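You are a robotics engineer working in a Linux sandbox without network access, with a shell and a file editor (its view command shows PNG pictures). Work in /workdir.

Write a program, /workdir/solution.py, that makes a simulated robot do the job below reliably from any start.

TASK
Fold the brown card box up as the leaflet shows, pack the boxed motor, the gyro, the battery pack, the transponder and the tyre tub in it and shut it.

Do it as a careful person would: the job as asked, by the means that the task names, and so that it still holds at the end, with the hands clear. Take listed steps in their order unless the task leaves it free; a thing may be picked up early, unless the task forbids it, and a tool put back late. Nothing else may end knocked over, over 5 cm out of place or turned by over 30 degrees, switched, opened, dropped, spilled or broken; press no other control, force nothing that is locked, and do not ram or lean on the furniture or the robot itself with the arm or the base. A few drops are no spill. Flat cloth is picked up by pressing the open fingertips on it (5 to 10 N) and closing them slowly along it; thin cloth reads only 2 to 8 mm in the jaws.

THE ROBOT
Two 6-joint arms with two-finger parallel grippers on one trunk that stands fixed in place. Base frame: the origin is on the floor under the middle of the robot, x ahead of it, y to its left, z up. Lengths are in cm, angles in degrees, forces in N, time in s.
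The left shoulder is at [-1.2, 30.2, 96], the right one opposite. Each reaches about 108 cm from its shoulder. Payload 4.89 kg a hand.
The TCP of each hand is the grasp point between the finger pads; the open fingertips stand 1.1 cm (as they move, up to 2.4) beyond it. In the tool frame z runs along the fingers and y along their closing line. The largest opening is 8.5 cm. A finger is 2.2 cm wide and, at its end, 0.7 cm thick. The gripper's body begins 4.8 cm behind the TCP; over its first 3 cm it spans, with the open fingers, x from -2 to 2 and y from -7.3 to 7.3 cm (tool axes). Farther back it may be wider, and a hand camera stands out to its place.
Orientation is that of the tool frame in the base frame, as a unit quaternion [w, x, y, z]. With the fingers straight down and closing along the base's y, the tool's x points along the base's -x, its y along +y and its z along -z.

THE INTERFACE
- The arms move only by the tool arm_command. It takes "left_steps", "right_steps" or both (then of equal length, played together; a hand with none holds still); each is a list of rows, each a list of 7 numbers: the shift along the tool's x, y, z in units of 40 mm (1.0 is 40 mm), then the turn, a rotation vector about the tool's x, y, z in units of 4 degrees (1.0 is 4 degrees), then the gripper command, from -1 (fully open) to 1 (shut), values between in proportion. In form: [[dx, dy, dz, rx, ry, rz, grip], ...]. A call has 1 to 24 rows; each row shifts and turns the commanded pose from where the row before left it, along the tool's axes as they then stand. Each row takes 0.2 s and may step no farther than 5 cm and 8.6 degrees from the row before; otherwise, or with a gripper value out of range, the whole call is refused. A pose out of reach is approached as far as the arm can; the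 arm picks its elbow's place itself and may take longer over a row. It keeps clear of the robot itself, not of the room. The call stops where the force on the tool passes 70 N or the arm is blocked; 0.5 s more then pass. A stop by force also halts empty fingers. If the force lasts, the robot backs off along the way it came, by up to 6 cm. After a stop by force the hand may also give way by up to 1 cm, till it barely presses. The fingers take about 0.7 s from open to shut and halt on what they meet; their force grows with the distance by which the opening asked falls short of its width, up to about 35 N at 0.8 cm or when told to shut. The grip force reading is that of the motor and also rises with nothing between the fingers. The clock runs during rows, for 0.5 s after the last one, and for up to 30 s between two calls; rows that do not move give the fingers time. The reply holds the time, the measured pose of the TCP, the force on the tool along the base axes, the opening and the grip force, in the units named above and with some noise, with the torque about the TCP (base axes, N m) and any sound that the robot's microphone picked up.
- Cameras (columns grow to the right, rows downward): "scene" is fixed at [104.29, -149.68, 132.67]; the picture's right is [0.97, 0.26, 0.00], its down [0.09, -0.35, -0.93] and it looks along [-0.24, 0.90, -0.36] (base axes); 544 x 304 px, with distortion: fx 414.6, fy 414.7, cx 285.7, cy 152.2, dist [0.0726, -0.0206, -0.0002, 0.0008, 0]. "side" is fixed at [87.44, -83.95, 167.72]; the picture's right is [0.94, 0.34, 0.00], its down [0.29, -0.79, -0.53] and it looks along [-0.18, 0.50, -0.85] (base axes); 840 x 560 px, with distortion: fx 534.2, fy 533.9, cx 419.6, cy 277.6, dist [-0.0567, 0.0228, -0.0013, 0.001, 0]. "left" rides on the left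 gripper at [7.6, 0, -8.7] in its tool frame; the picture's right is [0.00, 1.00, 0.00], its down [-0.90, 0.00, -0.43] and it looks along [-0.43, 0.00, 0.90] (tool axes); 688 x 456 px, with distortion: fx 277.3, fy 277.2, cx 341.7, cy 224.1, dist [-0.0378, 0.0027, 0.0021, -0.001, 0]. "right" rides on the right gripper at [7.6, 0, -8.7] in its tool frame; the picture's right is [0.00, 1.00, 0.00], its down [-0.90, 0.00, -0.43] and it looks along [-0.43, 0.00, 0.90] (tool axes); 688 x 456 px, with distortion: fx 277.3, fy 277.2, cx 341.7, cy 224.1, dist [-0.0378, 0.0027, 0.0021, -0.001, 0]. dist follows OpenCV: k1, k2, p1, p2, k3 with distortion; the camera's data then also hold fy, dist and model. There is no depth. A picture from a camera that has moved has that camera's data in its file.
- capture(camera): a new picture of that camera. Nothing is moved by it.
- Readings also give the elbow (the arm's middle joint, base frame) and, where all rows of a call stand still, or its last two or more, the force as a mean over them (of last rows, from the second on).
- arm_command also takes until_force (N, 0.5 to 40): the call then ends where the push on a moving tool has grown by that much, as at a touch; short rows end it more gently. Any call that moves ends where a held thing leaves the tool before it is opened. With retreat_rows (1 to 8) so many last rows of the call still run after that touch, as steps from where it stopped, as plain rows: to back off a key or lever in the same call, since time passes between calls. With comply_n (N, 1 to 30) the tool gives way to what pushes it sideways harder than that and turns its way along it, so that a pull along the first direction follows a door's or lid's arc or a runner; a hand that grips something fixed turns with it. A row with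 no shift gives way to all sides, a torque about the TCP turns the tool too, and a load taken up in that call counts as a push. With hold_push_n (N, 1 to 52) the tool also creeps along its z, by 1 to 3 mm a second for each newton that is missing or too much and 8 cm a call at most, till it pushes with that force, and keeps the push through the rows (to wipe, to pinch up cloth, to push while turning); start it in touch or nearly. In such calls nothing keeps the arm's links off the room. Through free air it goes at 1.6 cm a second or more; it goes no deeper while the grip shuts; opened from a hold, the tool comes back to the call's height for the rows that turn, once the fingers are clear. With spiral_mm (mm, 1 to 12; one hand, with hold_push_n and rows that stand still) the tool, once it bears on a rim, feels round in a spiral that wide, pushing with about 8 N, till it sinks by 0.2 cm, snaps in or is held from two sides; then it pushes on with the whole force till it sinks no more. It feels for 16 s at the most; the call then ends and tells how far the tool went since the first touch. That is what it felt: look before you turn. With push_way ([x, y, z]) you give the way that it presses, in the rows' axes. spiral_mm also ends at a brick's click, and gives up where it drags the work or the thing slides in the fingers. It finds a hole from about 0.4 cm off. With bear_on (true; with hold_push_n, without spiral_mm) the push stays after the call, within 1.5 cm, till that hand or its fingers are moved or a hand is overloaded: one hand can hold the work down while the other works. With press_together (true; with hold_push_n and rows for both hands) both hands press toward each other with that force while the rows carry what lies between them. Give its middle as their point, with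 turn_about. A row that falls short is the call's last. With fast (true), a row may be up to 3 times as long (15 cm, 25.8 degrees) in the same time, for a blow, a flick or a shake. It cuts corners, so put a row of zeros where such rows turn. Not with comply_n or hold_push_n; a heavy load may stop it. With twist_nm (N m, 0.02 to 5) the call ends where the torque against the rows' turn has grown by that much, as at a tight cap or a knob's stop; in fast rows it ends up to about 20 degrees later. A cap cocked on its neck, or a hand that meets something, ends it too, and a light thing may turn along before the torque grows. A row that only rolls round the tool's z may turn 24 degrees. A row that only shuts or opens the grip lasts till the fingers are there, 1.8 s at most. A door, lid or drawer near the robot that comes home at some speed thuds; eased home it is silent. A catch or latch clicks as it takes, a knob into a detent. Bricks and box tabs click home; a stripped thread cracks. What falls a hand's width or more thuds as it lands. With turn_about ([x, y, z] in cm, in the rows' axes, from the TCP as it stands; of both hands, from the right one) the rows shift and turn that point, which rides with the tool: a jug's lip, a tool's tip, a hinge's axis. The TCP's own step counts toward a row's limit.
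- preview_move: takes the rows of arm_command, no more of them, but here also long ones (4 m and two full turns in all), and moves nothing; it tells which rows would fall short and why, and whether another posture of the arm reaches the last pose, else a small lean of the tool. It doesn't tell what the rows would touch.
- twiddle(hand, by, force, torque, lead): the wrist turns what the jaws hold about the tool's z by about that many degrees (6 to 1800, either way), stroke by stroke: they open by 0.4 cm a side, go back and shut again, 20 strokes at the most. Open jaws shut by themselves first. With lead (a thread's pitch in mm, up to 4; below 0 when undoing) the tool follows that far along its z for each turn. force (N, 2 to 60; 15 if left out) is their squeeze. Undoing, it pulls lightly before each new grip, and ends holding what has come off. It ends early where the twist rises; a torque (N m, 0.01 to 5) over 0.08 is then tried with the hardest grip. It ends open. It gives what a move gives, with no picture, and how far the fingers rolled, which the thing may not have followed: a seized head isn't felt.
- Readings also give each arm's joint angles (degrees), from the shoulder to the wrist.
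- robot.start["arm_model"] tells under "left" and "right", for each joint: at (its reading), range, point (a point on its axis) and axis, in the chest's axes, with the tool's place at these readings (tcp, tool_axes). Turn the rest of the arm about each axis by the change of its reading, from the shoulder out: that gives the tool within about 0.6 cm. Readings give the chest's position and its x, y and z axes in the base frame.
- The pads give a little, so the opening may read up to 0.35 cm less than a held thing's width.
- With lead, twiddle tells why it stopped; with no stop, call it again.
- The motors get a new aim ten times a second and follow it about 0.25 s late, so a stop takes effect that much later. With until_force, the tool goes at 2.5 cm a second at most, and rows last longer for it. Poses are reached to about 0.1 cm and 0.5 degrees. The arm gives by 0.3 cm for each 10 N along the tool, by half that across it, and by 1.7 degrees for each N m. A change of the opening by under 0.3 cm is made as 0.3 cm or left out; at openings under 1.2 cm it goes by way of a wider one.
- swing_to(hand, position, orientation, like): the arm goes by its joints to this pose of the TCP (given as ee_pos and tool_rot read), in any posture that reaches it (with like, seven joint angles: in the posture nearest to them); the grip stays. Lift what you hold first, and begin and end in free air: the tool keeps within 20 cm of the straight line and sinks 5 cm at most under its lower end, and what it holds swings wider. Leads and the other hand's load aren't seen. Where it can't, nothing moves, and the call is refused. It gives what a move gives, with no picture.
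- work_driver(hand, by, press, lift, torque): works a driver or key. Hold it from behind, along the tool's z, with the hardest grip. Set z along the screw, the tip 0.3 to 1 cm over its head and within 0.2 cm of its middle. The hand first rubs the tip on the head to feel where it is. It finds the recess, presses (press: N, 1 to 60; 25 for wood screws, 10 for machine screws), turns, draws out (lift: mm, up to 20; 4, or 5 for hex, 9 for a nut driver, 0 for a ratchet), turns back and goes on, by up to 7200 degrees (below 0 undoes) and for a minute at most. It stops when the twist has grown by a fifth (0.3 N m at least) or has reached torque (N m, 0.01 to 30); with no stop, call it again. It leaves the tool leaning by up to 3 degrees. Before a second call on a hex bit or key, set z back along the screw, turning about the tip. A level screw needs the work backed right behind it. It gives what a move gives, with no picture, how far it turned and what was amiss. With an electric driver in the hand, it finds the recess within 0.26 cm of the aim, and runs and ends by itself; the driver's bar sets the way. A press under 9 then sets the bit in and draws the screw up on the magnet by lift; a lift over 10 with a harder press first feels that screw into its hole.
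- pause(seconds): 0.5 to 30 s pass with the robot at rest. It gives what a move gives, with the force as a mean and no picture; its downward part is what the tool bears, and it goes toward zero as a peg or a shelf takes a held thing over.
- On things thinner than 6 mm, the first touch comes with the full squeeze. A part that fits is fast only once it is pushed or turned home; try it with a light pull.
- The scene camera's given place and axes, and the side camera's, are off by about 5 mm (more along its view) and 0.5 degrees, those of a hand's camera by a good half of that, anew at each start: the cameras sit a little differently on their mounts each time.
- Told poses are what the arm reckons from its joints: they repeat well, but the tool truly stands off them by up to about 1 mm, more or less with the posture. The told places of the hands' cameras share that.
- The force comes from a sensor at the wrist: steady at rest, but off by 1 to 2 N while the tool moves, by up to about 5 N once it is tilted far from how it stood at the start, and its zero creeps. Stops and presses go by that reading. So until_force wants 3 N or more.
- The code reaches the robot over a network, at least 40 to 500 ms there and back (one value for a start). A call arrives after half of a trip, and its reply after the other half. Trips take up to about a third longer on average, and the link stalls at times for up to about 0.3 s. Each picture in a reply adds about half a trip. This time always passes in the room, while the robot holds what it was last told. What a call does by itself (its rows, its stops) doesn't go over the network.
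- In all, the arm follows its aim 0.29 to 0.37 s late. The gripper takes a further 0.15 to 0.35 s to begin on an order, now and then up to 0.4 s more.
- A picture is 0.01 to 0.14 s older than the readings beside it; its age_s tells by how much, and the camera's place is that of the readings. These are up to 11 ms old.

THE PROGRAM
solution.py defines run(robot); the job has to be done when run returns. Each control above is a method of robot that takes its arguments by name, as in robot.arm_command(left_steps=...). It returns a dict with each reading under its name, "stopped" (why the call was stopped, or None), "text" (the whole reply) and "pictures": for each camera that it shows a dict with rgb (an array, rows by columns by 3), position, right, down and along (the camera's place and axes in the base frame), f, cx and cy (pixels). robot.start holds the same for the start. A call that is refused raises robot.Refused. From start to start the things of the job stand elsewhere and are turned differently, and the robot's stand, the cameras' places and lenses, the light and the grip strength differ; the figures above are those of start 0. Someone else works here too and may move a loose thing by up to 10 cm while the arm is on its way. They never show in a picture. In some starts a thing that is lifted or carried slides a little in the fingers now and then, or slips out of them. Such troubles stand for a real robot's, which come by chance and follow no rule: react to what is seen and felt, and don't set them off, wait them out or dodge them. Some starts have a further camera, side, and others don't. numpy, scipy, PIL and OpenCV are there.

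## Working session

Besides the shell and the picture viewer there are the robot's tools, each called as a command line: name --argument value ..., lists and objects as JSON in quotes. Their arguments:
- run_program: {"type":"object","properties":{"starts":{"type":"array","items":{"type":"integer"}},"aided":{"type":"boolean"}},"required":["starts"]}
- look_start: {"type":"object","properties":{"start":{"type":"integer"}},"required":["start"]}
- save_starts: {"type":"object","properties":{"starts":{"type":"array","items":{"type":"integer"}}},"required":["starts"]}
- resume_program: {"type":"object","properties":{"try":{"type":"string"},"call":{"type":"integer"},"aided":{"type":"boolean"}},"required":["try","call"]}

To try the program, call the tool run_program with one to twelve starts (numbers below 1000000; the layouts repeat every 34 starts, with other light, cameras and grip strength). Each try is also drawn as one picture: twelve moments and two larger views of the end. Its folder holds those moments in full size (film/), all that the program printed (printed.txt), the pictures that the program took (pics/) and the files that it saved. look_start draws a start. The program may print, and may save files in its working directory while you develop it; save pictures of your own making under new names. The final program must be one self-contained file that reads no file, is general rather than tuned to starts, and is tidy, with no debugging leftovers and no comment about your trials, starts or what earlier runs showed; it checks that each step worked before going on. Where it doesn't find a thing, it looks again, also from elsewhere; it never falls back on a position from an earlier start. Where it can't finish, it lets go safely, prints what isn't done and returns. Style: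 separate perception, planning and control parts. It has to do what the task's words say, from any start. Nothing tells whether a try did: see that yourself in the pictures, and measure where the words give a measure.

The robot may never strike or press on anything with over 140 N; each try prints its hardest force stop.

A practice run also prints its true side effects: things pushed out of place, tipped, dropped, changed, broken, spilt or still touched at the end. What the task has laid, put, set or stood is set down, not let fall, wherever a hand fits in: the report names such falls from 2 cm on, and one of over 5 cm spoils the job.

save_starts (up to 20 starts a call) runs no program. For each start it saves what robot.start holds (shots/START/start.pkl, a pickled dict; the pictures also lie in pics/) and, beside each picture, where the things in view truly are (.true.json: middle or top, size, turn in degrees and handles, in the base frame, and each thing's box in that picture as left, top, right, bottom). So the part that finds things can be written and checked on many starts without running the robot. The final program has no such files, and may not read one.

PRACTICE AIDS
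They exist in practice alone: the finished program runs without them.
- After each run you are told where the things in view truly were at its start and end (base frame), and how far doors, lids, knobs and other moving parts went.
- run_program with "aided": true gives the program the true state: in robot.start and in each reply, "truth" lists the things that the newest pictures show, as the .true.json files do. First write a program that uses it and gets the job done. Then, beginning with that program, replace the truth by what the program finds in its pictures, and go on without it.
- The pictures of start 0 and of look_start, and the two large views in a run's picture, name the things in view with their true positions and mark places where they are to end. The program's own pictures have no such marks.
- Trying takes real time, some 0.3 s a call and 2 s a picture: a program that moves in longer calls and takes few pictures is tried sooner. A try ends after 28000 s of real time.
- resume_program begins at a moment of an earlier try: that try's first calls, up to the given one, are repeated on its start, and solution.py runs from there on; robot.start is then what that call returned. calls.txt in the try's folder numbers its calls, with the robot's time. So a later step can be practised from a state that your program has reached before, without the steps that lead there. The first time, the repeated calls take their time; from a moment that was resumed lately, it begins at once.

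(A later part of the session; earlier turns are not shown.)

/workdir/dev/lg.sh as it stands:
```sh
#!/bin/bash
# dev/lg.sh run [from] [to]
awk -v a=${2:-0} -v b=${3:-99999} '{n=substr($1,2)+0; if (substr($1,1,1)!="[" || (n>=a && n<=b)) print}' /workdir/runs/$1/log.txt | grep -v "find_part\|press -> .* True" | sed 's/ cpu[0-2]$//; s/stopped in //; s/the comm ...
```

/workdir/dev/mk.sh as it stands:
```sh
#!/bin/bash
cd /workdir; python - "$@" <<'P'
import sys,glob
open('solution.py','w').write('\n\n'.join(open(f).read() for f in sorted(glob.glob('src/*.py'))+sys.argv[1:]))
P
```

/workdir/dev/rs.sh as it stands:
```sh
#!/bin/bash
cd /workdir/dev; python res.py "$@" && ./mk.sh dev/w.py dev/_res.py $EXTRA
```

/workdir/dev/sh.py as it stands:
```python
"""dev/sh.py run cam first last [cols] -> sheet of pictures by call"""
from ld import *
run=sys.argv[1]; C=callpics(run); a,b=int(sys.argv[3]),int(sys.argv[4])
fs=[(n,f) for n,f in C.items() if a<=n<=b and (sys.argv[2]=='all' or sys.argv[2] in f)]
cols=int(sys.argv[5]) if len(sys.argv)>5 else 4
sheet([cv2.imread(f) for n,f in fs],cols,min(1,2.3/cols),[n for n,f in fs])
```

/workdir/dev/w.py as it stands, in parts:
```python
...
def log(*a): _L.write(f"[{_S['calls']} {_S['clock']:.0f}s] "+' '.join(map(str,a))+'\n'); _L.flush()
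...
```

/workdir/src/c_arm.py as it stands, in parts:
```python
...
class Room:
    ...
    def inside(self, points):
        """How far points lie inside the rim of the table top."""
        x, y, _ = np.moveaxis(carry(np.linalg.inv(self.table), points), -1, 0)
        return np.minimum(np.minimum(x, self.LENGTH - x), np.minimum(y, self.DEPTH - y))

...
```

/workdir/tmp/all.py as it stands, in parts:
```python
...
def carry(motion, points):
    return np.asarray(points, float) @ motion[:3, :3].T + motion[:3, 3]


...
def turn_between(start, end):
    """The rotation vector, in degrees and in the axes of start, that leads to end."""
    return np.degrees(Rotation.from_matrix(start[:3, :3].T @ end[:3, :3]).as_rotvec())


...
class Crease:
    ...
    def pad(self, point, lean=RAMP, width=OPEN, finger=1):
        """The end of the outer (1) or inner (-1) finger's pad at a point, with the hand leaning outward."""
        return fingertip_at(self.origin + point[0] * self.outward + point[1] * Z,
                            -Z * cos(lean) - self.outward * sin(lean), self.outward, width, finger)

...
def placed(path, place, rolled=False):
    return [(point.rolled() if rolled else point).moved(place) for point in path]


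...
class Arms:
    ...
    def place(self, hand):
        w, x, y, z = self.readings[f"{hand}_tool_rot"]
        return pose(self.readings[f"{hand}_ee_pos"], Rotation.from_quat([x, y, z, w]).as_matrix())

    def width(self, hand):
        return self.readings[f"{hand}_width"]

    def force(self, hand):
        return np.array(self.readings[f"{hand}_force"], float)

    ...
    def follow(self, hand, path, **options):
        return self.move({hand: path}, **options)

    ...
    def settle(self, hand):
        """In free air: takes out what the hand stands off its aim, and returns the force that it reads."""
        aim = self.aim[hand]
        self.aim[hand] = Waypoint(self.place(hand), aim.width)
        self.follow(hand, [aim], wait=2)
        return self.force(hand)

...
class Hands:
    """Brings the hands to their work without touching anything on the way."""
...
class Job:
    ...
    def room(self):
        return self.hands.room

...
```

```bash
cd /workdir; for s in 0 1 2 3 5 7 8 9 15 18; do echo "== $s: $(grep -h "lift_edge\|press -> .*want \(6\|9\|10\)\.0\|take_up ====" runs/066_start$s/log.txt | sed 's/^\[\([0-9]*\) [0-9]*s\] //; s/ cpu.*//; s/take_up ======== \(fold\|crease\|roll\) the \([a-z]*\) \([a-z]*\).*/\n  \2-\3/; s/take_up.*//; s/press -> [a-z]* //; s/want .* got//; s/lift_edge -> felt//; s/lift_edge TROUBLE the//' | tr '\n' ' ' | tr -s ' ')"; done | cut -c1-900; cd dev; python sh.py 066_start3 all 228 257 2
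```

```text
== 0:  left-side True 8.3 [0.31 0. ] right-side True 8.1 [-0.17 0. ] top-of True 5.9 [0. 0.04] front-wall True 8.5 [ 0. -0.43] left-wing True 7.5 [-0.06 0. ] right-wing True 9.3 [-0.26 0. ] flap-up True 9.8 [ 0. -0.15] 
== 1:  left-side True 8.0 [ 0.15 -0. ] right-side True 9.1 [0.03 0. ] top-of False 2.2 finger does not meet the card's edge top-of True 5.5 [ 0. -0.03] front-wall True 10.2 [-0. -0.12] left-wing True 9.3 edge slipped off the finger left-wing right-wing True 8.3 [0.1 0. ] flap-up True 7.4 [ 0. -0.09] 
== 2:  left-side True 9.1 [-0. -0.] right-side True 9.3 [-0.16 0. ] top-of True 6.5 [0. 0.12] front-wall True 10.4 [-0. -0.17] left-wing True 10.1 [-0.07 0. ] right-wing True 8.2 [-0.21 0. ] flap-up True 9.2 [-0. -0.03] 
== 3:  left-side True 9.1 [0.3 0. ] right-side True 7.9 edge slipped off the finger right-side top-of False 2.6 finger does not meet the card's edge top-of False 2.2 finger does not meet the card's edge top-of False 0.3 finger does not meet the card's edge top-of False 2.2 finger does not meet the card's edge top-of False 1.4 finger does not meet the card's edge 
== 5:  left-side True 8.7 [0.1 0. ] right-side True 10.7 [ 0.05 -0. ] top-of True 6.0 [-0. 0.08] front-wall True 10.6 [ 0. -0.09] left-wing True 9.2 [0.19 0. ] right-wing True 8.9 [0.01 0. ] flap-up True 9.1 [0. 0.11] 
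== 7:  left-side True 8.6 [-0.12 -0. ] right-side True 9.0 [-0.2 0. ] top-of True 7.2 [-0. 0.17] front-wall True 11.4 [ 0. -0.03] left-wing False 2.4 finger does not meet the card's edge left-wing False 2.9 finger does not meet the card's edge left-wing False 1.8 finger does not meet the card's edge left-wing True 7.9 edge slipped off the finger left-wing right-wing True 9.1 [-0.37 0. ] flap-up True 9.0 [ 0. -0.13] 
== 8:  left-side True 8.2 [0.14 0. ] right-side True 8.1 [-0.13 0. ] top-of True 5.9 [0. 0.2] front-wall True 8.9 [0. 0.11] left-wing True 8.1 [0.15 0. ] right-wing True 8.9 [-0.3 0. ] flap-up True 8.2 [-0. -0.01] 
== 9:  left-side True 8.1 [0.14 0. ] right-side True 7.9 [-0.01 0. ] top-of True 7.2 [0. 0.02] front-wall True 11.1 [-0. 0.14] front-wall left-wing True 9.9 [-0.01 0. ] right-wing True 7.3 [-0.13 0. ] flap-up True 10.4 [0. 0.23] 
== 15:  left-side True 8.5 [-0.05 -0. ] right-side True 10.5 edge slipped off the finger right-side top-of True 6.9 [-0. 0.31] front-wall True 8.2 [0. 0.14] left-wing True 9.3 [0.2 0. ] right-wing True 8.8 [-0.39 0. ] flap-up True 8.8 [-0. -0.05] 
== 18:  left-side True 9.5 [0.02 0. ] right-side True 10.7 [-0.01 0. ] top-of True 5.2 [-0. 0.25] front-wall True 10.9 [0. 0.04] left-wing True 8.2 [0.03 0. ] right-wing True 8.5 [-0.21 0. ] flap-up True 10.4 [0. 0.12] 
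```

View /workdir/tmp/m.png

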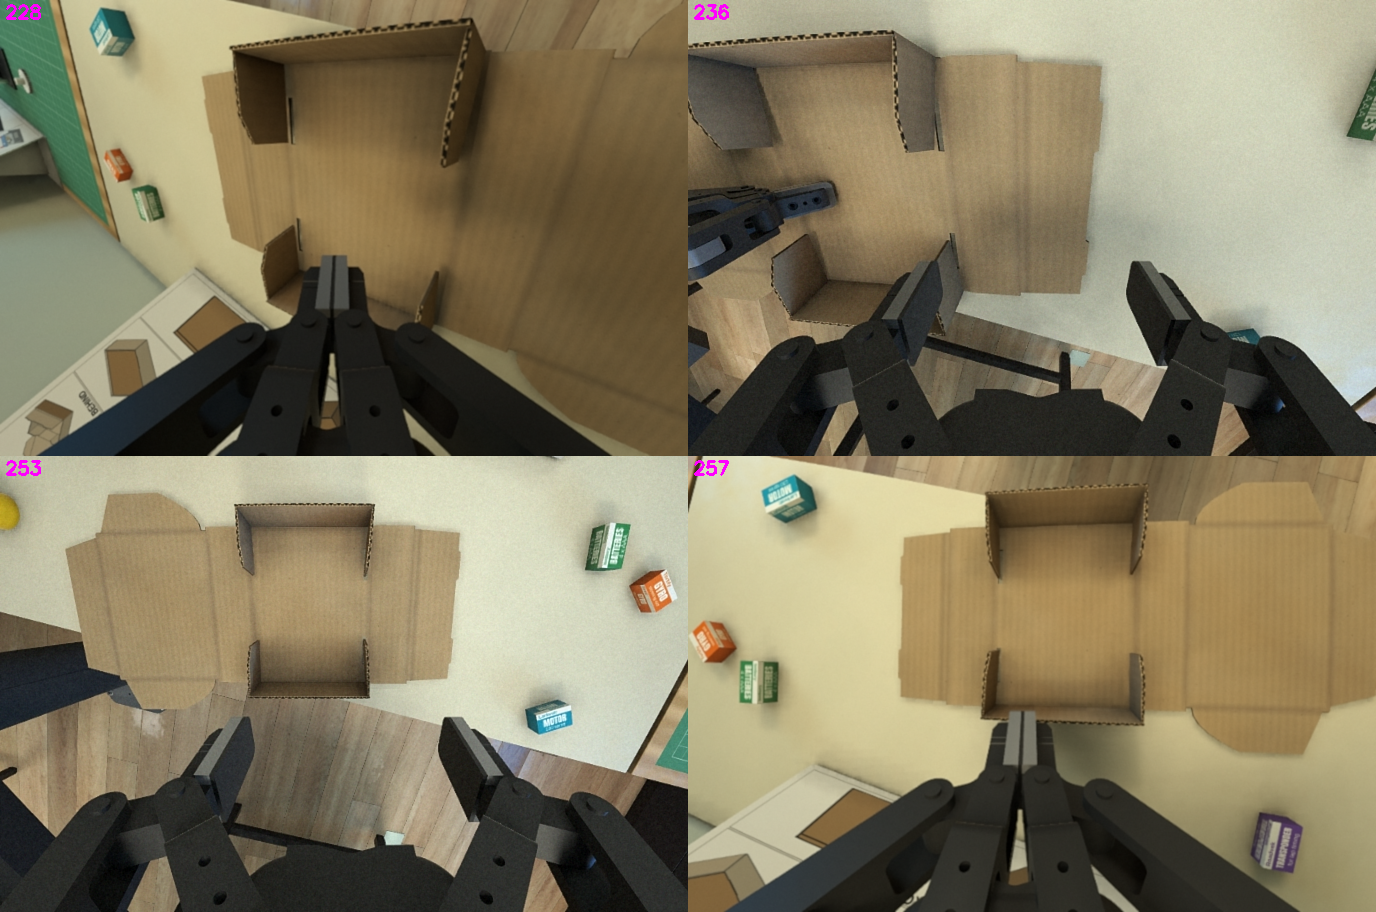

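```bash
cd /workdir; W=170 dev/lg.sh 066_start7 285 430 | grep -v "fold_state\|check_fold\|check_place"; cat dev/res.py; cat src/b_box.py | sed -n 1,170p
```

```text
[291 777s] take_up -> right rolled False hold [ 5.29 19.    2.95] lean 32
[300 791s] press -> right False want 9.0 got 2.4
[300 791s] lift_edge TROUBLE the finger does not meet the cards edge
[300 791s] PRINT Mishap: the finger does not meet the cards edge.
[311 824s] PRINT Mishap: the card has not stayed as it should on trying to fold the left wing up.
[321 843s] survey -> boxerr [-0.24 -0.12] 0.1 at (47.3,12.4,86) gyro err [-0.45  0.21] -2; battery pack err [-0.19 -0.37] 7; transponder err [ 0.15 -0.14] 7; tyre tub err
[321 843s] take_up ======== fold the left wing up
[331 863s] take_up -> left rolled True hold [ 4.   14.71  2.95] lean 32
[340 878s] press -> left False want 9.0 got 2.9
[340 878s] lift_edge TROUBLE the finger does not meet the cards edge
[340 878s] PRINT Mishap: the finger does not meet the cards edge.
[351 911s] PRINT Mishap: the card has not stayed as it should on trying to fold the left wing up.
[358 931s] survey -> boxerr [-0.29 -0.11] 0.1 at (47.3,12.4,86) gyro err [-0.44  0.21] -3; battery pack err [-0.16 -0.32] 8; transponder err [-0.05  0.07] 1; tyre tub err
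[358 931s] take_up ======== fold the left wing up
[366 952s] take_up -> left rolled True hold [ 4.   14.71  2.95] lean 32
[375 967s] press -> left False want 9.0 got 1.8
[375 967s] lift_edge TROUBLE the finger does not meet the cards edge
[375 967s] PRINT Mishap: the finger does not meet the cards edge.
[386 998s] PRINT Mishap: the card has not stayed as it should on trying to fold the left wing up.
[398 1030s] survey -> boxerr [-0.26 -0.1 ] 0.2 at (47.3,12.4,86) gyro err [-0.51  0.23] -2; battery pack err [-0.11 -0.36] 7; transponder err [ 0.1 -0.1] 3; tyre tub err 
[398 1030s] take_up ======== fold the left wing up
[406 1051s] take_up -> left rolled True hold [ 4.   14.71  2.95] lean 32
[413 1065s] lift_edge TROUBLE the edge slipped off the finger
[413 1065s] PRINT Mishap: the edge slipped off the finger.
[424 1096s] PRINT Mishap: the card has not stayed as it should on trying to fold the left wing up.
"""dev/res.py run call nsteps_done [dx dy dyaw] [stop_after_n] -> dev/_res.py"""
from tl import *
import re
run,call,done=sys.argv[1],int(sys.argv[2]),int(sys.argv[3]); err=eval(sys.argv[4]) if len(sys.argv)>4 else (0,0,0); stop=int(sys.argv[5]) if len(sys.argv)>5 else 99
st=int(run.split('start')[1]); room=trueroom(st); state={}
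chain=[run]
while os.path.exists(f'/workdir/runs/{chain[0]}/parent'): chain.insert(0,open(f'/workdir/runs/{chain[0]}/parent').read().split()[0])
mo={}
for k,r in enumerate(chain):
    off=int(open(f'/workdir/runs/{r}/parent').read().split()[1]) if k else 0
    lim=int(open(f'/workdir/runs/{chain[k+1]}/parent').read().split()[1]) if k+1<len(chain) else call
    for l in open(f'/workdir/runs/{r}/truth.jsonl'):
        n,T=json.loads(l)
        if n<=lim:
            for t in T: state[t['name']]=t
    for c,t,q in re.findall(r"'(left|right)': \(array\(\[(.*?)\]\), array\(\[(.*?)\]\)",open(f'/workdir/runs/{r}/log.txt').read()): mo[c]=mount(eval(t),eval(q)).tolist()
C=callpics(chain[0]); c=int(re.findall(r'\[(\d+) \d+s\] calibrate',open(f'/workdir/runs/{chain[0]}/log.txt').read())[-1]); warm={k:float(v) for k,v in usual_warmths([pic(C[n]) for n in C if n<=c][-4:],room).items()}
P=lambda n:pose([*state[n]['centre'][:2],74],turn(Z,state[n]['yaw']))
box=moved_on_table(P('brown card box'),-np.array(err,float))
parts={p.name:P(p.name).tolist() for p in PARTS}
open('/workdir/dev/_res.py','w').write(f'''
_S['calls']={call}
find_room=lambda p:Room(np.array({room.table.tolist()}),np.array({room.leaflet.tolist()}))
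_ji2=Job.__init__
def _ji3(s,robot):
    robot.start.setdefault('pictures',{{}}); _ji2(s,robot); s.mounts={{c:np.array(M) for c,M in {mo}.items()}}
    folds={{}}
    for step in s.steps[:{done}]: folds.update(step.result)
    s.box=Box(np.array({box.tolist()}),folds); s.steps=s.steps[{done}:]; s.warmths={warm}
    for p in PARTS:
        M=np.array({parts}[p.name]); R=np.linalg.inv(s.box.place)@M
        if abs(R[0,3])<9 and abs(R[1,3])<7: s.box.load[p]=shifted(R,CARD*Z)
        else: s.loose[p]=M
Job.__init__=_ji3
Job.settle_in=lambda s:None
_fold=Job.fold
def _fold2(s):
    if len(FOLDING)+2-len(s.steps)>={stop}: raise SystemExit
    _fold(s)
Job.fold=_fold2
_run2=run
def run(robot):
    open('parent','w').write('{run} {call}')
    try: _run2(robot)
    except SystemExit: pass
''')
# ======================================================================================
# Model of the box and of the parts
# ======================================================================================
# The box's frame lies on the table under the middle of its floor: y points to the lid and
# x to the right side. Panels are given as they lie in the flat blank.

CARD = 0.3
CREASE_HEIGHT = CARD / 2
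SIDE_X, SIDE_EDGE = 9.65, 14.8
EAR_Y, EAR_END = 7.07, 13.05
WALL_Y, WALL_HEIGHT = 7.4, 5.12
TOP_Y, INNER_Y, INNER_END = 12.5, 13.2, 18.2
LID_Y, FLAP_Y, FLAP_END = 12.52, 26.3, 30.6
WING_X, WING_EDGE = 9.2, 13.6


@dataclass
class Panel:
    """The panel hangs on its parent by a crease through hinge and lies beyond it toward outward."""
    parent: str
    hinge: np.ndarray
    outward: np.ndarray
    outline: list

    @cached_property
    def axis(self):
        return np.cross(self.outward, Z)

    @cached_property
    def rim(self):
        """Points along the outline, halfway through the card, with the outline's direction at each."""
        return border([(x, y, CREASE_HEIGHT) for x, y in self.outline], 0.6)

    @cached_property
    def free_rim(self):
        points, directions = self.rim
        free = (points - self.hinge) @ self.outward > 0.6
        return points[free], directions[free]

    @cached_property
    def dots(self):
        """Points spread over the panel."""
        corners = np.float32(self.outline)
        spans = [np.linspace(low + 0.3, high - 0.3, 2 + int((high - low) / 3.5))
                 for low, high in zip(corners.min(0), corners.max(0))]
        return np.array([(x, y, CREASE_HEIGHT) for x, y in itertools.product(*spans)
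                         if cv2.pointPolygonTest(corners, (float(x), float(y)), True) > 0.2])


def box_panels():
    def panel(parent, x, y, outward, outline):
        return Panel(parent, np.array([x, y, CREASE_HEIGHT]), outward, outline)

    def strip(half_width, start, end, end_half_width=None):
        last = end_half_width or half_width
        return [(-half_width, start), (half_width, start), (last, end), (-last, end)]

    panels = {
        "floor": panel(None, 0, 0, X, strip(SIDE_X, -WALL_Y, WALL_Y)),
        "front": panel("floor", 0, -WALL_Y, -Y, strip(SIDE_X, -WALL_Y, -TOP_Y)),
        "top": panel("front", 0, -TOP_Y, -Y, strip(9.35, -TOP_Y, -INNER_Y)),
        "inner": panel("top", 0, -INNER_Y, -Y, strip(9.35, -INNER_Y, -INNER_END, 9.1)),
        "back": panel("floor", 0, WALL_Y, Y, strip(SIDE_X, WALL_Y, LID_Y)),
        "lid": panel("back", 0, LID_Y, Y, strip(WING_X, LID_Y, FLAP_Y)),
        "flap": panel("lid", 0, FLAP_Y, Y, strip(8.8, FLAP_Y, FLAP_END, 7.6)),
    }
    for side, sign in SIDES.items():
        panels[side] = panel("floor", sign * SIDE_X, 0, sign * X, [
            (sign * x, y) for x, y in ((SIDE_X, -EAR_Y), (SIDE_EDGE, -EAR_Y), (SIDE_EDGE, EAR_Y), (SIDE_X, EAR_Y))])
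        for end, way in ENDS.items():
            panels[f"{side} {end} ear"] = panel(side, sign * SIDE_X, way * EAR_Y, way * Y, [
                (sign * x, way * y) for x, y in ((10.1, EAR_Y), (14.7, EAR_Y), (14.55, 11.1), (13.4, EAR_END),
                                                 (10.1, EAR_END))])
        panels[f"{side} wing"] = panel("lid", sign * WING_X, 21, sign * X, [
            (sign * x, y) for x, y in ((WING_X, 12.9), (11.7, 14.5), (WING_EDGE, 17.8), (WING_EDGE, 24.05),
                                       (WING_X, 25.75))])
    return panels


SIDES = {"left": -1, "right": 1}
ENDS = {"front": -1, "back": 1}
PANELS = box_panels()


def hanging_on(name):
    """The panel and all that turn with it."""
    return [name] + [below for child, panel in PANELS.items() if panel.parent == name for below in hanging_on(child)]


def sprung_back(folded):
    """The angle at which a crease rests after it was folded so far."""
    return max(0.0, 0.58 * (folded - 8))


@dataclass
class Box:
    """Where the box stands, how far each crease is folded, and the places, in its frame, of the parts in it."""
    place: np.ndarray
    folds: dict = field(default_factory=dict)
    load: dict = field(default_factory=dict)

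    @property
    def is_locked(self):
        return self.folds.get("inner", 0) > 45

    def folded(self, folds):
        return replace(self, folds={**self.folds, **folds})

    def at(self, place):
        return replace(self, place=place)

    def dots(self):
        motions = self.motions()
        return np.concatenate([carry(motions[name], panel.dots) for name, panel in PANELS.items()])

    def rim(self):
        motions = self.motions()
        return np.concatenate([carry(motions[name], panel.rim[0][::2]) for name, panel in PANELS.items()])

    def motions(self):
        """For each panel, what takes it from the flat blank's axes to the base frame."""
        motions = {None: self.place}
        for name, panel in PANELS.items():
            motions[name] = motions[panel.parent] @ swing(panel.hinge, panel.axis, self.folds.get(name, 0.0))
        return motions

    def blocks(self, without=()):
        motions = self.motions()
        return [block(motions[name], (*np.min(panel.outline, 0), 0), (*np.max(panel.outline, 0), CARD))
                for name, panel in PANELS.items() if name not in without]

    def load_blocks(self):
        return [part.block(self.place @ place) for part, place in self.load.items()]


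@dataclass(frozen=True)
class Part:
    """A thing to pack: its length, width and height, the range of its hue and how vivid it is at least."""
    name: str
    size: tuple
    hues: tuple
    vividness: float
    is_round: bool = False

    @cached_property
    def corners(self):
        if self.is_round:
            foot = [self.size[0] / 2 * heading(angle) for angle in range(0, 360, 20)]
        else:
            foot = [np.multiply(self.size, (x, y, 0)) / 2 for x in (-1, 1) for y in (-1, 1)]
        return np.concatenate([foot, foot + self.size[2] * Z])

    @cached_property
    def waist(self):
        """Points round the part and in its middle, at half its height."""
        hull = cv2.convexHull(np.float32(self.corners[:, :2]))[:, 0]
        return np.array([(x, y, self.size[2] / 2) for x, y in [(0, 0), *hull, *border(hull, 1.0)[0]]])

    def matched(self, place, like):
        """The same place, turned as near to like as the part's symmetry allows."""
        angle = 0.0 if self.is_round else wrapped(bearing(place[:3, 0]) - bearing(like[:3, 0]), 180)
        return pose(place[:3, 3], turn(Z, angle) @ like[:3, :3])

    def block(self, place):
        return block(place, self.corners.min(0), self.corners.max(0))


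PARTS = (Part("boxed motor", (4.8, 3.0, 2.4), (182, 215), 0.65), Part("gyro", (4.2, 3.2, 2.0), (12, 37), 0.8),
         Part("battery pack", (5.0, 2.6, 2.5), (130, 181), 0.33), Part("transponder", (4.6, 2.8, 2.0), (230, 285), 0.45),
         Part("tyre tub", (4.4, 4.4, 2.3), (41, 66), 0.55, is_round=True))
```

```bash
cd /workdir; cat src/f_planning.py src/f_planning_places.py
```

```text
# ======================================================================================
# Planning: which hand does what, and how it gets there
# ======================================================================================

ENOUGH_ROOM = 2.5
LEAST_ROOM = 0.6
HOLD_APPROACH = 9.0
ARM_GAP = 1.0


@dataclass
class Sweep:
    """A path of one arm with the space that it takes."""
    hand: str
    path: list
    balls: tuple
    room: float


def sweep_of(room, hand, path, step=2.5, angle=12.0):
    """The sweep of a path, or None if the arm cannot follow it."""
    fine = refined(path, step, angle)
    joints = joints_for(hand, [point.place for point in fine])
    if np.isnan(joints).any() or (len(fine) > 1 and np.abs(np.diff(joints, axis=0)).max() > 60):
        return None
    balls = arm_balls(hand, joints, [point.width for point in fine])
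    return Sweep(hand, path, balls, room.clearance(balls).min())


def balls_at(hand, points):
    return arm_balls(hand, joints_for(hand, [point.place for point in points], slack=8.0),
                     [point.width for point in points])


def joined(*groups):
    """Several groups of balls as one posture."""
    return (np.concatenate([centres.reshape(-1, 3) for centres, _ in groups])[None],
            np.concatenate([np.tile(radii, len(centres)) for centres, radii in groups]))


def thinned(balls, spacing=2.0):
    """The postures that differ from the last kept one by more than spacing."""
    centres, radii = balls
    kept = [centres[0]]
    for posture in centres[1:]:
        if all(np.abs(posture - earlier).max() > spacing for earlier in kept):
            kept.append(posture)
    return np.array(kept), radii + spacing / 4


def flat_holds(spots):
    """Shut fingers that stand on the spots of a flat panel and lean every way, with their costs."""
    leans = [(0, way) for way in (0, 45)] + list(itertools.product((18, 32, 45), range(0, 360, 30)))
    for spot, (lean, way), roll in itertools.product(spots, leans, (0, 90, 180, 270)):
        along = -Z * cos(lean) - heading(way) * sin(lean)
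        corner = (FINGER_THICKNESS if roll % 180 else PAD_HALF_WIDTH) * sin(lean)
        yield (lean / (56 if roll % 180 else 90) + 0.04 * np.hypot(*(spot - np.mean(spots, 0))),
               fingertip_at(np.array([*spot, CARD + corner]), along, turn(along, roll) @ heading(way + 90), 0.0))


def wall_holds():
    """Shut fingers that bear on the top of the front wall, with their costs."""
    for rank, lean in enumerate(WALL_LEANS):
        yield from ((0.3 * rank, point) for point in (on_front_wall(lean), on_front_wall(lean).rolled()))


@cache
def holds_on(panel):
    """The costs and the poses of all holds on a panel."""
    costs, points = zip(*(flat_holds(HOLD_SPOTS[panel]) if panel in HOLD_SPOTS else wall_holds()))
    return np.array(costs), np.array([point.place for point in points])


def hold_room(room, hand, places, blocks, work):
    """The clearance of each holding pose, on the card and above it, from all that is about."""
    least = np.full(len(places), -np.inf)
    raised = places.copy()
    raised[:, 2, 3] += HOLD_APPROACH
    low, high = joints_for(hand, places), joints_for(hand, raised)
    fine = np.flatnonzero(np.abs(low - high).max(1) < 40)
    if len(fine):
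        balls = arm_balls(hand, low[fine], 0.0)
        least[fine] = np.minimum.reduce([room.clearance(balls), room.clearance(arm_balls(hand, high[fine], 0.0)),
                                         block_clearance(balls, blocks) + 1.0])
        fine = fine[least[fine] > LEAST_ROOM]
    if len(fine):
        finish = (work.balls[0][-1:], work.balls[1])
        least[fine] = np.minimum.reduce([least[fine], ball_clearance(arm_balls(hand, low[fine], 0.0), thinned(work.balls)),
                                         ball_clearance(arm_balls(hand, high[fine], 0.0), finish)])
    return least


def placed(path, place, rolled=False):
    return [(point.rolled() if rolled else point).moved(place) for point in path]


@dataclass
class Teamwork:
    """The hand that works a step, which way round it does, and where the other holds; all in the box's frame.

    together holds the paths, by hand, on which both go on afterwards, if any; balls are the space that they take.
    """
    hand: str
    rolled: bool
    hold: Waypoint
    balls: tuple
    together: dict = None


def plan_fold(room, box, step):
    """Shares a fold out between the hands, or None."""
    works = [(sweep_of(room, hand, placed(step.path, box.place, rolled)), rolled) for hand in HANDS for rolled in (False, True)]
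    works = sorted((pair for pair in works if pair[0] and pair[0].room > LEAST_ROOM), key=lambda pair: -pair[0].room)
    blocks = [block for folds in step.passes for block in box.folded(folds).blocks(without=(step.held,))]
    costs, places = holds_on(step.held)
    best = (-np.inf, None)
    on_table = room.inside((box.place @ places)[:, :3] @ (0, 0, tip_length(0.0), 1)) > 2.4
    for work, rolled in works:
        least = hold_room(room, other(work.hand), box.place @ places, blocks, work)
        scores = np.where(on_table & (least > LEAST_ROOM), 2 * np.minimum(least, min(work.room, ENOUGH_ROOM)) - costs, -np.inf)
        if scores.max() > best[0]:
            hold = Waypoint(places[scores.argmax()], 0.0)
            taken = joined(work.balls, balls_at(other(work.hand), [hold.moved(box.place)]))
            best = (scores.max(), Teamwork(work.hand, rolled, hold, taken))
    return best[1]


def plan_shutting(room, box):
    """Shares the shutting out between the hands, or None."""
    best = (LEAST_ROOM, None)
    for rank, lean in enumerate(WALL_LEANS):
        lid_path, flap_path = tuck_strokes(lean)
        hold = on_front_wall(lean)
        lid_path, flap_path = refined_together([[SHUTTING.path[0], *SHUTTING.path, *lid_path],
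                                                [hold.shifted(HOLD_APPROACH * Z), *[hold] * len(SHUTTING.path), *flap_path]], 3, 12)
        for hand, rolled, turned in itertools.product(HANDS, (False, True), (False, True)):
            first = sweep_of(room, hand, placed(lid_path, box.place, rolled), 9, 30)
            second = first and sweep_of(room, other(hand), placed(flap_path, box.place, turned), 9, 30)
            if second:
                apart = min(ball_clearance((one[None], first.balls[1]), (two[None], second.balls[1]))[0]
                            for one, two in zip(first.balls[0], second.balls[0]))
                score = min(first.room, second.room, apart, ENOUGH_ROOM) - 0.3 * rank
                if score > best[0]:
                    paths = [placed(path, np.eye(4), way) for path, way in zip(tuck_strokes(lean), (rolled, turned))]
                    best = (score, Teamwork(hand, rolled, hold.rolled() if turned else hold, joined(first.balls, second.balls),
                                            dict(zip((hand, other(hand)), paths))))
    return best[1]


def plan_step(room, box, step):
    return plan_shutting(room, box) if step is SHUTTING else plan_fold(room, box, step)


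def plan_travel(room, hand, start, goal, blocks, other_balls=None):
    """A path through free air from one waypoint to another, or None."""
    ends = joints_for(hand, [start.place, goal.place], slack=8.0)
    if np.isnan(ends).any():
        return None
    widths, blocks = (start.width, goal.width), [*blocks, room.slab()]

    def free_room(joints):
        least = np.inf
        for width in set(widths):
            balls = arm_balls(hand, joints, width)
            least = np.minimum(least, np.minimum(room.clearance(balls), block_clearance(balls, blocks)))
            if other_balls:
                least = np.minimum(least, ball_clearance(balls, other_balls) - ARM_GAP)
        return least

    def leg(first, last):
        return np.linspace(first, last, 2 + int((np.abs(last - first) * (1, 1, 1, 0.5, 0.5, 0.3)).max() / 1.5))

    at_ends = free_room(ends) - 0.15

    def is_free(joints):
        away = np.abs(joints[:, None] - ends).max(2)
        return (free_room(joints) >= np.minimum(ENOUGH_ROOM, (at_ends + 0.04 * away).min(1))).all()

    def routes():
        yield []
        for rise in (6, 12, 20, 30):
            tops = joints_for(hand, [shifted(point.place, rise * Z) for point in (start, goal)])
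            yield from ([tops[0]], [tops[1]], list(tops))
        random = np.random.default_rng(0)
        for spread in np.repeat((12, 25, 40), 60):
            detours = ends + (0, -spread / 2, 0, 0, 0, 0) + random.normal(size=(2, 6)) * spread * (1, 0.7, 0.7, 1, 0.7, 1)
            detours = np.clip(detours, JOINT_LOW + 3, JOINT_HIGH - 8)
            yield from ([detours.mean(0)], list(detours))

    for between in routes():
        stops = [ends[0], *between, ends[1]]
        if np.isnan(stops).any() or (between and free_room(np.array(between)).min() < ENOUGH_ROOM):
            continue
        joints = np.concatenate([leg(first, last) for first, last in zip(stops, stops[1:])])
        places = arm_chain(hand, joints)[-1]
        if not np.isnan(joints_for(hand, places, slack=8.0)).any() and is_free(joints):
            path = [start]
            for place in places[:-1]:
                length, turned = gap(path[-1].place, place)
                if length > 2.4 or turned > 4.5:
                    path.append(Waypoint(place, goal.width))
            return path[1:] + [goal]
    return None


def rest_places(room, hand, start, work):
    """Poses for a hand that is not needed, clear of the other's work, the best first."""
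    joints = np.array([(swivel, lift, elbow, lift + elbow, 90, 0) for swivel in range(-70, 60, 10) for lift, elbow in (
        (-25, 120), (-15, 105), (0, 90), (-25, 105), (-35, 125), (-30, 95), (-15, 80), (-40, 110))], float)
    balls, places = arm_balls(hand, joints, OPEN), arm_chain(hand, joints)[-1]
    least = np.minimum(3 * room.clearance(balls), ball_clearance(balls, thinned(work, 4.0)) - ARM_GAP)
    order = np.argsort(np.linalg.norm(places[:, :3, 3] - start.place[:3, 3], axis=1) / 8 - np.minimum(least, 15))
    return [Waypoint(places[index], start.width) for index in order if least[index] > ENOUGH_ROOM][:6]


def view_places(room, hand, start, target, distance, blocks, wide=None, unlike=()):
    """Poses from which the hand's camera sees the target past its fingers, with their costs, the best first.

    wide is the direction that the long side of the picture should have, if any; unlike holds poses to keep away from.
    """
    leans = [(0, 0), *itertools.product((15, 30, 45, 58), range(0, 360, 30))]
    places, costs = [], []
    for (lean, way), roll in itertools.product(leans, range(0, 360, 30)):
        sight = -Z * cos(lean) - heading(way) * sin(lean)
        rotation = frame(sight, heading(roll)) @ turn(Y, CLEAR_SIGHT)
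        places.append(pose(target - distance * sight - rotation @ CAMERA_PLACE, rotation))
        costs.append(lean / 20 + (0 if wide is None else 4 * (1 - np.dot(wide, rotation[:, 1]) ** 2)))
    joints = joints_for(hand, places, slack=-4.0)
    fine = np.flatnonzero(np.isfinite(joints[:, 0]))
    if not len(fine):
        return []
    balls = arm_balls(hand, joints[fine], OPEN)
    fine = fine[np.minimum(room.clearance(balls), block_clearance(balls, blocks)) > 2 * ENOUGH_ROOM]
    views = [(costs[index] + gap(start.place, places[index])[1] / 150
              + sum(max(0.0, 100 - gap(place, places[index])[1]) / 25
                    + 15 * max(0.0, place[:3, 2] @ places[index][:3, 2] - cos(45)) for place in unlike),
              Waypoint(places[index], start.width)) for index in fine]
    return sorted(views, key=lambda view: view[0])


def sight_balls(view, target):
    """Balls that cover what a camera at this pose needs free to see the target."""
    eye = carry(view.place, CAMERA_PLACE)
    return np.linspace(eye, target, 6)[None], np.linspace(4, 14, 6)
# ======================================================================================
# Planning: where the box and the parts go
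# ======================================================================================

PART_REACH = 3.0
SLOTS = [(-0.8, 3.4), (4.2, 3.4), (-0.8, -2.4), (4.2, -2.4)]
ROUND_SLOT = (-5.4, 0.3)
STOWAGE = ((-8.3, -5.6), (8.3, 6.9))


def clear_of_fixtures(room, box, places):
    """For each place, how far the card would keep from the leaflet and the wall."""
    rim = box.at(np.eye(4)).rim()[::2]
    return block_clearance((rim @ np.swapaxes(places[:, :3, :3], 1, 2) + places[:, None, :3, 3], 0.0), room.fixtures())


def lies_safely(room, places):
    """For each place, whether the box's floor and lid would lie well on the table."""
    return np.min([room.inside(places[:, :3] @ (0, y, 0, 1)) for y in (-WALL_Y, LID_Y, (LID_Y + FLAP_Y) / 2)], 0) > 4.0


def ease_of(room, places, path):
    """For each place of the box, how much room and joint travel the better hand has left along the path."""
    keys = path[::max(1, len(path) // 9)] + path[-1:]
    best = np.full(len(places), -np.inf)
    for hand, rolled in itertools.product(HANDS, (False, True)):
        poses = places[:, None] @ np.array([point.place for point in placed(keys, np.eye(4), rolled)])
        joints = joints_for(hand, poses.reshape(-1, 4, 4)).reshape(len(places), len(keys), 6)
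        fine = np.flatnonzero(np.isfinite(joints).all((1, 2)) & (np.ptp(joints[..., 5], axis=1) < 200) & (best < 5))
        if len(fine):
            balls = arm_balls(hand, joints[fine].reshape(-1, 6), np.tile([point.width for point in keys], len(fine)))
            travel = np.minimum(joints[fine] - JOINT_LOW, JOINT_HIGH - joints[fine]).min((1, 2))
            best[fine] = np.maximum(best[fine], np.minimum(room.clearance(balls).reshape(len(fine), -1).min(1), travel / 4))
    return best


def plan_steps(room, box, steps, hitches):
    """The space that the hands take for all the steps, or None if one of them cannot be done here.

    hitches counts how often each step could not be done at other places; the likeliest to fail are tried first.
    """
    boxes = dict(zip(steps, itertools.accumulate(steps, lambda before, step: before.folded(step.result), initial=box)))
    taken = []
    for step in sorted(steps, key=lambda step: -hitches[step]):
        team = plan_step(room, boxes[step], step)
        if team is None:
            hitches[step] += 1
            return None
        taken.append(team.balls)
    return joined(*taken)


def plan_place(room, box, steps):
    """A place for the box with room for the steps, not far from where it is, and the space that they take; or None."""
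    facing = bearing(box.place[:3, 0]) - bearing(room.table[:3, 0])
    grid = np.array(list(itertools.product(np.arange(14.0, 84, 2), np.arange(6.0, 28, 1.5), facing + np.arange(-65, 66, 5))))
    places = np.array([box.place, *(moved_on_table(room.table, change) for change in grid)])
    costs = np.r_[-1.0, (np.linalg.norm(places[1:, :3, 3] - box.place[:3, 3], axis=1) + np.abs(grid[:, 2] - facing) / 2) / 25]
    places, costs = (column[lies_safely(room, places)] for column in (places, costs))
    ease = np.minimum(clear_of_fixtures(room, box, places), 5.0)
    for path in [step.path for step in steps[::-1]] + (list(tuck_strokes(WALL_LEANS[0])) if SHUTTING in steps else []):
        places, costs, ease = (column[ease > LEAST_ROOM + 0.4] for column in (places, costs, ease))
        ease = np.minimum(ease, ease_of(room, places, path))
    tried, hitches = [], Counter()
    for place in (places[index] for index in np.argsort(costs - ease) if ease[index] > LEAST_ROOM + 0.4):
        if len(tried) < 50 and all(max(np.divide(gap(place, earlier), (3, 7))) > 1 for earlier in tried):
            tried.append(place)
            taken = plan_steps(room, box.at(place), steps, hitches)
            if taken:
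                return place, taken
    return None


def finger_turn(start, end):
    """Card that is slid by pressing on it lags behind the fingers, so they turn farther than it should."""
    return np.clip(2.2 * turn_between(start, end)[2], -50, 50)


def plan_route(room, box, goal):
    """Places along which the box slides to the goal, drawn away from the leaflet on the way if need be.

    Card that is slid by pressing on it turns only while it moves, so it goes to and fro if the way is short.
    """
    along, back = room.table[:3, :2].T
    missing = abs(finger_turn(box.place, goal)) / 1.5 - gap(box.place, goal)[0]
    strokes = 0 if box.is_locked else int(max(0.0, missing) / 10 + 0.8)
    shares = np.linspace(0, 1, 4 * max(strokes, 2) + 1)
    sway = np.copysign(3.0, (goal - box.place)[:3, 3] @ along) * sin(360 * strokes * shares)
    routes = [np.array([shifted(blend(box.place, goal, share), aside * along - detour * sin(180 * share ** 0.6) * back)
                        for share, aside in zip(shares, sway)]) for detour in (0, 3, 6)]
    return max(routes, key=lambda route: min(clear_of_fixtures(room, box, route[1:]).min(), 1.0)
               - 9 * (not lies_safely(room, route[1:]).all()))


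def slide_paths(box, route):
    """Paths of a hand that takes the box along the route: by its front wall, or else by pressing on its floor."""
    if box.is_locked:
        grip = FRONT_CREASE.pad((0.15, 2.8), 0, 1.0).opened(3.0)
        return [[(grip.rolled() if rolled else grip).moved(place) for place in route] for rolled in (False, True)]
    angles = np.linspace(-0.5, 0.5, len(route)) * finger_turn(route[0], route[-1])
    return [[fingertip_at(place[:3, 3] + CARD * Z, -Z, turn(Z, start + angle) @ box.place[:3, 0], OPEN)
             for place, angle in zip(route, angles)] for start in range(0, 360, 180 if box.folds else 45)]


def plan_slide(room, box, route):
    """The sweep of the hand that slides the box, from above its start to above its end, or None."""
    sweeps = [sweep_of(room, hand, [path[0].shifted(HOLD_APPROACH * Z), *path, path[-1].shifted(HOLD_APPROACH * Z)])
              for path in slide_paths(box, route) for hand in HANDS]
    return max((sweep for sweep in sweeps if sweep and sweep.room > LEAST_ROOM), key=lambda sweep: sweep.room, default=None)


def card_balls(box, places):
    """Balls that cover the card at these places."""
    dots = box.at(np.eye(4)).dots()
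    return np.array([carry(place, dots) for place in places]), np.full(len(dots), 1.5)


def room_around(points, taken):
    """How far a part at each of the points would keep from the space taken."""
    points, (centres, radii) = np.reshape(points, (-1, 1, 3)) + Z, joined(taken)
    low = centres[0, :, 2] - radii < points[..., 2].max() + 8
    return ball_clearance((points, np.array([PART_REACH])), (centres[:, low], radii[low]))


def parking_places(room, start, near, taken, others):
    """Free places on the table, with their costs, not far from the point near; a hand can take a part there from above."""
    spots = carry(room.table, list(itertools.product(np.arange(5.0, 96, 2), np.arange(5.0, 46, 2), [0])))
    free = np.minimum(room_around(spots, taken), block_clearance((spots[:, None], PART_REACH), room.fixtures()))
    for place in others:
        free = np.minimum(free, np.linalg.norm(spots - place[:3, 3], axis=1) - 2 * PART_REACH)
    upright = np.array([pose(spot) for spot in spots])
    ease = np.min([ease_of(room, upright, [fingertip_at(up * Z, -Z, closing, 5.0) for up in (0.5, 9)]) for closing in (X, Y)], 0)
    costs = np.linalg.norm(spots - near, axis=1) / 25 - np.minimum(free, 5.0) - 0.3 * np.minimum(ease, 3.0)
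    picked = []
    for index in np.argsort(costs):
        if free[index] > 1.5 and ease[index] > LEAST_ROOM and len(picked) < 12 and all(
                np.linalg.norm(spots[index] - spots[earlier]) > 4 for earlier in picked):
            picked.append(index)
    return [(costs[index] + abs(angle) / 200, pose(spots[index], turn(Z, angle) @ start[:3, :3]))
            for index in picked for angle in range(-135, 181, 45)]


def stowage_room(part, place):
    """How far a part at this place in the box's frame keeps from where the wings and the flap come down."""
    points = carry(place, part.waist)[:, :2]
    return min((points - STOWAGE[0]).min(), (STOWAGE[1] - points).min())


def slot_places(room, box, part, leeway):
    """Places in the box for a part, with their costs, within leeway of the slots that leave room for all."""
    slots, others = np.array([ROUND_SLOT] if part.is_round else SLOTS), box.at(np.eye(4)).load_blocks()
    spots = [*slots, *itertools.product(np.arange(-6.2, 6.3, 0.4), np.arange(-3.9, 5.2, 0.6))]
    choices = []
    for spot, angle in itertools.product(spots, (90,) if part.is_round else (90, 0)):
        place, off = pose((*spot, CARD), turn(Z, angle)), np.linalg.norm(slots - spot, axis=1).min() + 2 * (angle == 0)
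        free = min(stowage_room(part, place) + 0.2, block_clearance((carry(place, part.waist)[None], 0.0), others)[0])
        if off < leeway and free > 0.45 and room.inside(carry(box.place, place[:3, 3])) > 0.5:
            choices.append((off - 3 * min(free, 0.8), place))
    picked = []
    for cost, place in sorted(choices, key=lambda choice: choice[0]):
        if len(picked) < 14 and all(max(np.divide(gap(place, earlier), (1.5, 45))) > 1 for _, earlier in picked):
            picked.append((cost, place))
    return [(cost, box.place @ place @ pose(np.zeros(3), turn(Z, angle)))
            for cost, place in picked for angle in range(0, 360, 30 if part.is_round else 180)]


def grasp_on(part, angle, lean, depth=np.inf):
    """The fingers close along angle, and reach no farther than depth beyond the part's near end."""
    closing, ahead = heading(angle), np.copysign(1, lean) * heading(angle + 90)
    half_length = part.size[0 if abs(sin(angle)) > 0.7 else 1] / 2
    reach, lean = min(0.8 * abs(sin(lean)), depth - half_length), abs(lean)
    sides = part.waist[part.waist @ ahead < reach + 2.6] @ closing
    tip = reach * ahead + (sides.min() + sides.max()) / 2 * closing + (0.75 + 0.8 * sin(lean)) * Z
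    return fingertip_at(tip, ahead * sin(lean) - Z * cos(lean), closing, np.ptp(sides))


def grasps_on(part, rough=False):
    """The ways to hold a part, in its frame, with their costs; rough ones reach farther, but may turn it."""
    angles = range(0, 360, 30 if part.is_round else 90)
    grasps = [(abs(lean) / 30, grasp_on(part, angle, lean)) for angle in angles for lean in (0, 15, -15, 30, -30, 44, -44, 56, -56)]
    for angle, twist, lean, depth in itertools.product(angles, (0, 12, -12, 24, -24), (44, -44, 56, -56), (2.0, 1.3)):
        if rough and not (part.is_round and (twist or depth < 2)):
            grasps.append((5 - depth + abs(twist) / 12 + abs(lean) / 30, grasp_on(part, angle + twist, lean, depth)))
    return [(cost + (grasp.width > part.size[1] + 1), grasp) for cost, grasp in grasps]


@dataclass
class Transfer:
    """A hand's grasp on a part, in the part's frame, and how it takes the part from start to goal."""
    part: Part
    hand: str
    grasp: Waypoint
    spare: float
    start: np.ndarray
    goal: np.ndarray
    height: float = 0.0

    def approach(self):
        around = self.grasp.moved(self.start).opened(self.grasp.width + self.spare)
        return [around.drawn_back(4.0).shifted(5 * Z), around.drawn_back(1.0).shifted(2.5 * Z), around]

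    def carriage(self):
        ends = [self.grasp.moved(place) for place in (self.start, self.goal)]
        return [ends[0], *(end.shifted(self.height * Z) for end in ends), ends[1]]

    def retreat(self):
        loose = self.grasp.moved(self.goal).opened(self.grasp.width + 0.9)
        return [loose, loose.shifted(HOLD_APPROACH * Z)]


def plan_transfers(room, part, start, goals, blocks, rough=False):
    """Yields ways to take the part from start to one of the goals, which come with costs; the cheapest first."""
    def is_clear(hand, path):
        sweep = sweep_of(room, hand, path, 2.0)
        return sweep and sweep.room > LEAST_ROOM and block_clearance(sweep.balls, blocks).min() > -0.3

    def passes_over(transfer):
        corners = carry(np.linalg.inv(transfer.grasp.place), part.corners)
        high = np.array([carry(point.place, corners) for point in refined(transfer.carriage()[1:3], 1.0, 12)])
        return block_clearance((high, 0.0), blocks + room.fixtures()).min() > 1.8

    choices = []
    for hand, (cost, grasp) in itertools.product(HANDS, grasps_on(part, rough) if goals else []):
        takes = (Transfer(part, hand, grasp, spare, start, start) for spare in (2.6, 1.4))
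        take = next((take for take in takes if is_clear(hand, take.approach())), None)
        if take:
            ends = joints_for(hand, [goal @ grasp.place for _, goal in goals])
            choices += [(cost - take.spare / 2 + more + gap(start, goal)[1] / 300, replace(take, goal=goal))
                        for (more, goal), end in zip(goals, ends) if np.isfinite(end).all()]
    for _, transfer in sorted(choices, key=lambda choice: choice[0])[:1500]:
        if is_clear(transfer.hand, transfer.retreat()):
            lifts = (replace(transfer, height=height) for height in (5.0, 8.5, 13.0, 18.0))
            yield from itertools.islice((lift for lift in lifts if passes_over(lift) and is_clear(lift.hand, lift.carriage())), 1)


def plan_fetchings(room, part, start, stops, goals, blocks):
    """Yields ways to take the part to one of the stops, from which it can then be taken on to one of the goals."""
    leads_on = {}
    for transfer in plan_transfers(room, part, start, stops if goals else [], blocks, rough=True):
        stop = transfer.goal[:3, 3 if part.is_round else slice(4)].tobytes()
        if stop not in leads_on:
            leads_on[stop] = next(plan_transfers(room, part, transfer.goal, goals, blocks), None)
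        if leads_on[stop]:
            yield transfer
```

```bash
cd /workdir; cat > dev/e11.py <<'E'
_le=Hands.lift_edge
def _probe(self,hand,crease,place,rolled,press):
    A=self.arms; outward=place[:3,:3]@crease.outward
    def go(p,**o): A.follow(hand,placed([crease.pad(p)],place,rolled),**o)
    def show(tag,p):
        ref=placed([crease.pad((crease.length,0))],place,rolled)[0].place; d=(A.place(hand)-ref)[:3,3]; F=A.force(hand)-un
        log(f'{tag} aim {p[0]-crease.length:.2f},{p[1]:.2f} meas {d@outward:.2f},{d[2]:.2f} F {F@outward:.1f},{F[2]:.1f} w {A.width(hand):.2f} rot {turn_between(ref,A.place(hand))}')
    L=crease.length
    log('inside',self.room.inside(carry(place, crease.origin + crease.length * crease.outward)))
    go((L+.8,.7),step=1,wait=2); un=A.settle(hand); show('settled',(L+.8,.7))
    for h in (.3,.15,0,-.1,-.2,-.3): go((L+.8,h),step=.3,wait=3); show('down',(L+.8,h))
    for h in (-.04,-.15,-.28):
        go((L+.8,.7),step=.5,wait=2); A.settle(hand)
        go((L+.5,h),step=.3,wait=3); show('start',(L+.5,h))
        for x in (.2,0,-.15,-.3,-.45,-.6): go((L+x,h),step=.15,wait=3); show('in',(L+x,h))
        go((L+.8,h+.2),step=.5,wait=2)
    raise SystemExit
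Hands.lift_edge=_probe
E
EXTRA=dev/e11.py dev/rs.sh 066_start3 225 6 "(0,-0.15,0)"; grep -n "def fingertip_at" -A14 src/c_arm.py; grep -n "def tip_length" -A6 src/c_arm.py
```

```text
49:def fingertip_at(point, along, closing, width, finger=0):
50-    """Puts the end of one pad (finger 1 or -1), or the middle between them (0), at a point."""
51-    rotation = frame(along, closing)
52-    return Waypoint(pose(point - rotation @ [0, finger * width / 2, tip_length(width)], rotation), width)
53-
54-
55-def refined_together(paths, step, angle):
56-    """Paths of one length, with waypoints added in step so that none lies farther than step or angle from the last."""
57-    results = [[path[0]] for path in paths]
58-    for index in range(len(paths[0]) - 1):
59-        legs = [path[index:index + 2] for path in paths]
60-        count = int(np.max([np.divide(gap(start.place, end.place), (step, angle)) for start, end in legs]) - 1e-6) + 1
61-        for result, (start, end) in zip(results, legs):
62-            result += [Waypoint(blend(start.place, end.place, share), start.width + share * (end.width - start.width))
63-                       for share in np.arange(1, count) / count] + [end]
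21:def tip_length(width):
22-    """How far the fingertips stand beyond the TCP at this opening."""
23-    return np.sqrt(5.715 ** 2 - (np.asarray(width) / 2 - 0.54) ** 2) - 3.25
24-
25-
26-@dataclass
27-class Waypoint:
```

resume_program --try "066_start3" --call 225 --aided true

```text
start 3: the program ran to its end; ended at 784 s after 54 calls; force stops 0; side effects: none; picture: runs/067_start3/film.png
truly, at the start (base frame, cm): brown card box middle [82.6, -25.2, 74.1], turned 65.0 degrees; boxed motor middle [93.9, -50.8, 75.2], turned -12.0 degrees; brown card box inside top [82.4, -25.1, 74.3], turned 65.0 degrees; gyro middle [112.3, -41.7, 75.0], turned -83.0 degrees; battery pack middle [108.1, -33.6, 75.2], turned 59.0 degrees; transponder middle [65.3, 7.6, 75.0], turned -128.0 degrees; tyre tub middle [47.6, 0.2, 75.1], turned -155.0 degrees; brown card box right lid wing middle [69.5, -6.7, 74.1], turned to 0.0 degrees (shut 90.0, open 0.0); brown card box lid flap middle [56.9, -13.0, 74.1], turned to 0.0 degrees (shut 90.0, open 0.0); brown card box right back ear middle [78.8, -9.9, 74.1], turned to 0.0 degrees (shut 90.0, open 0.0); brown card box lid middle [65.0, -16.9, 74.1], turned to -0.0 degrees (shut 90.0, open 0.0); brown card box left lid wing middle [60.0, -26.8, 74.1], turned to 0.0 degrees (shut 90.0, open 0.0); card box leaflet middle [96.9, -2.1, 88.5], turned -45.0 degrees; brown card box left back ear middle [68.4, -32.0, 74.1], turned to 0.0 degrees (shut 90.0, open 0.0); brown card box back wall middle [73.6, -20.9, 74.1], turned to -0.0 degrees (shut 90.0, open 0.0); brown card box right side middle [87.8, -14.1, 74.1], turned to 0.0 degrees (shut 90.0, open 0.0)
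truly, at the end (base frame, cm): brown card box middle [72.7, -22.2, 74.1], turned 60.0 degrees; boxed motor middle [93.9, -50.8, 75.2], turned -12.0 degrees; brown card box inside top [72.6, -22.1, 74.3], turned 60.0 degrees; gyro middle [112.3, -41.7, 75.0], turned -83.0 degrees; battery pack middle [108.1, -33.6, 75.2], turned 59.0 degrees; transponder middle [65.3, 7.6, 75.0], turned -128.0 degrees; tyre tub middle [45.9, 7.4, 75.1], turned -155.0 degrees; brown card box left back ear middle [63.2, -24.8, 77.0], turned to 93.5 degrees (shut 90.0, open 0.0); brown card box right back ear middle [70.3, -12.5, 77.1], turned to 92.6 degrees (shut 90.0, open 0.0); brown card box back wall middle [64.1, -17.1, 74.1], turned to 0.0 degrees (shut 90.0, open 0.0); brown card box left side middle [67.7, -30.7, 76.7], turned to 83.9 degrees (shut 90.0, open 0.0); brown card box right side middle [77.8, -13.5, 76.7], turned to 82.3 degrees (shut 90.0, open 0.0); brown card box right front ear middle [82.2, -19.5, 77.1], turned to 95.0 degrees (shut 90.0, open 0.0); brown card box left front ear middle [75.1, -31.7, 77.0], turned to 93.8 degrees (shut 90.0, open 0.0); brown card box inner wall middle [86.3, -30.1, 74.2], turned to 0.5 degrees (shut 90.0, open 0.0); brown card box wall top middle [83.8, -28.6, 74.2], turned to 0.4 degrees (shut 90.0, open 0.0)
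truly, parts that move: brown card box right lid wing turns from 90 (shut) to 0 (open) degrees: 0 at the start, 0 to 0.1 on the way, 0.1 at the end; brown card box lid flap turns from 90 (shut) to 0 (open) degrees: 0 at the start, 0 to 0 on the way, -0 at the end; brown card box right back ear turns from 90 (shut) to 0 (open) degrees: 0 at the start, -20.4 to 163.1 on the way, 92.6 at the end; brown card box lid turns from 90 (shut) to 0 (open) degrees: -0 at the start, -0.1 to -0 on the way, -0 at the end; brown card box left lid wing turns from 90 (shut) to 0 (open) degrees: 0 at the start, 0 to 0 on the way, -0 at the end; brown card box left back ear turns from 90 (shut) to 0 (open) degrees: 0 at the start, -39.2 to 164.4 on the way, 93.5 at the end; brown card box back wall turns from 90 (shut) to 0 (open) degrees: -0 at the start, -0 to 0.2 on the way, 0 at the end; brown card box right side turns from 90 (shut) to 0 (open) degrees: 0 at the start, 0 to 128.8 on the way, 82.3 at the end
```

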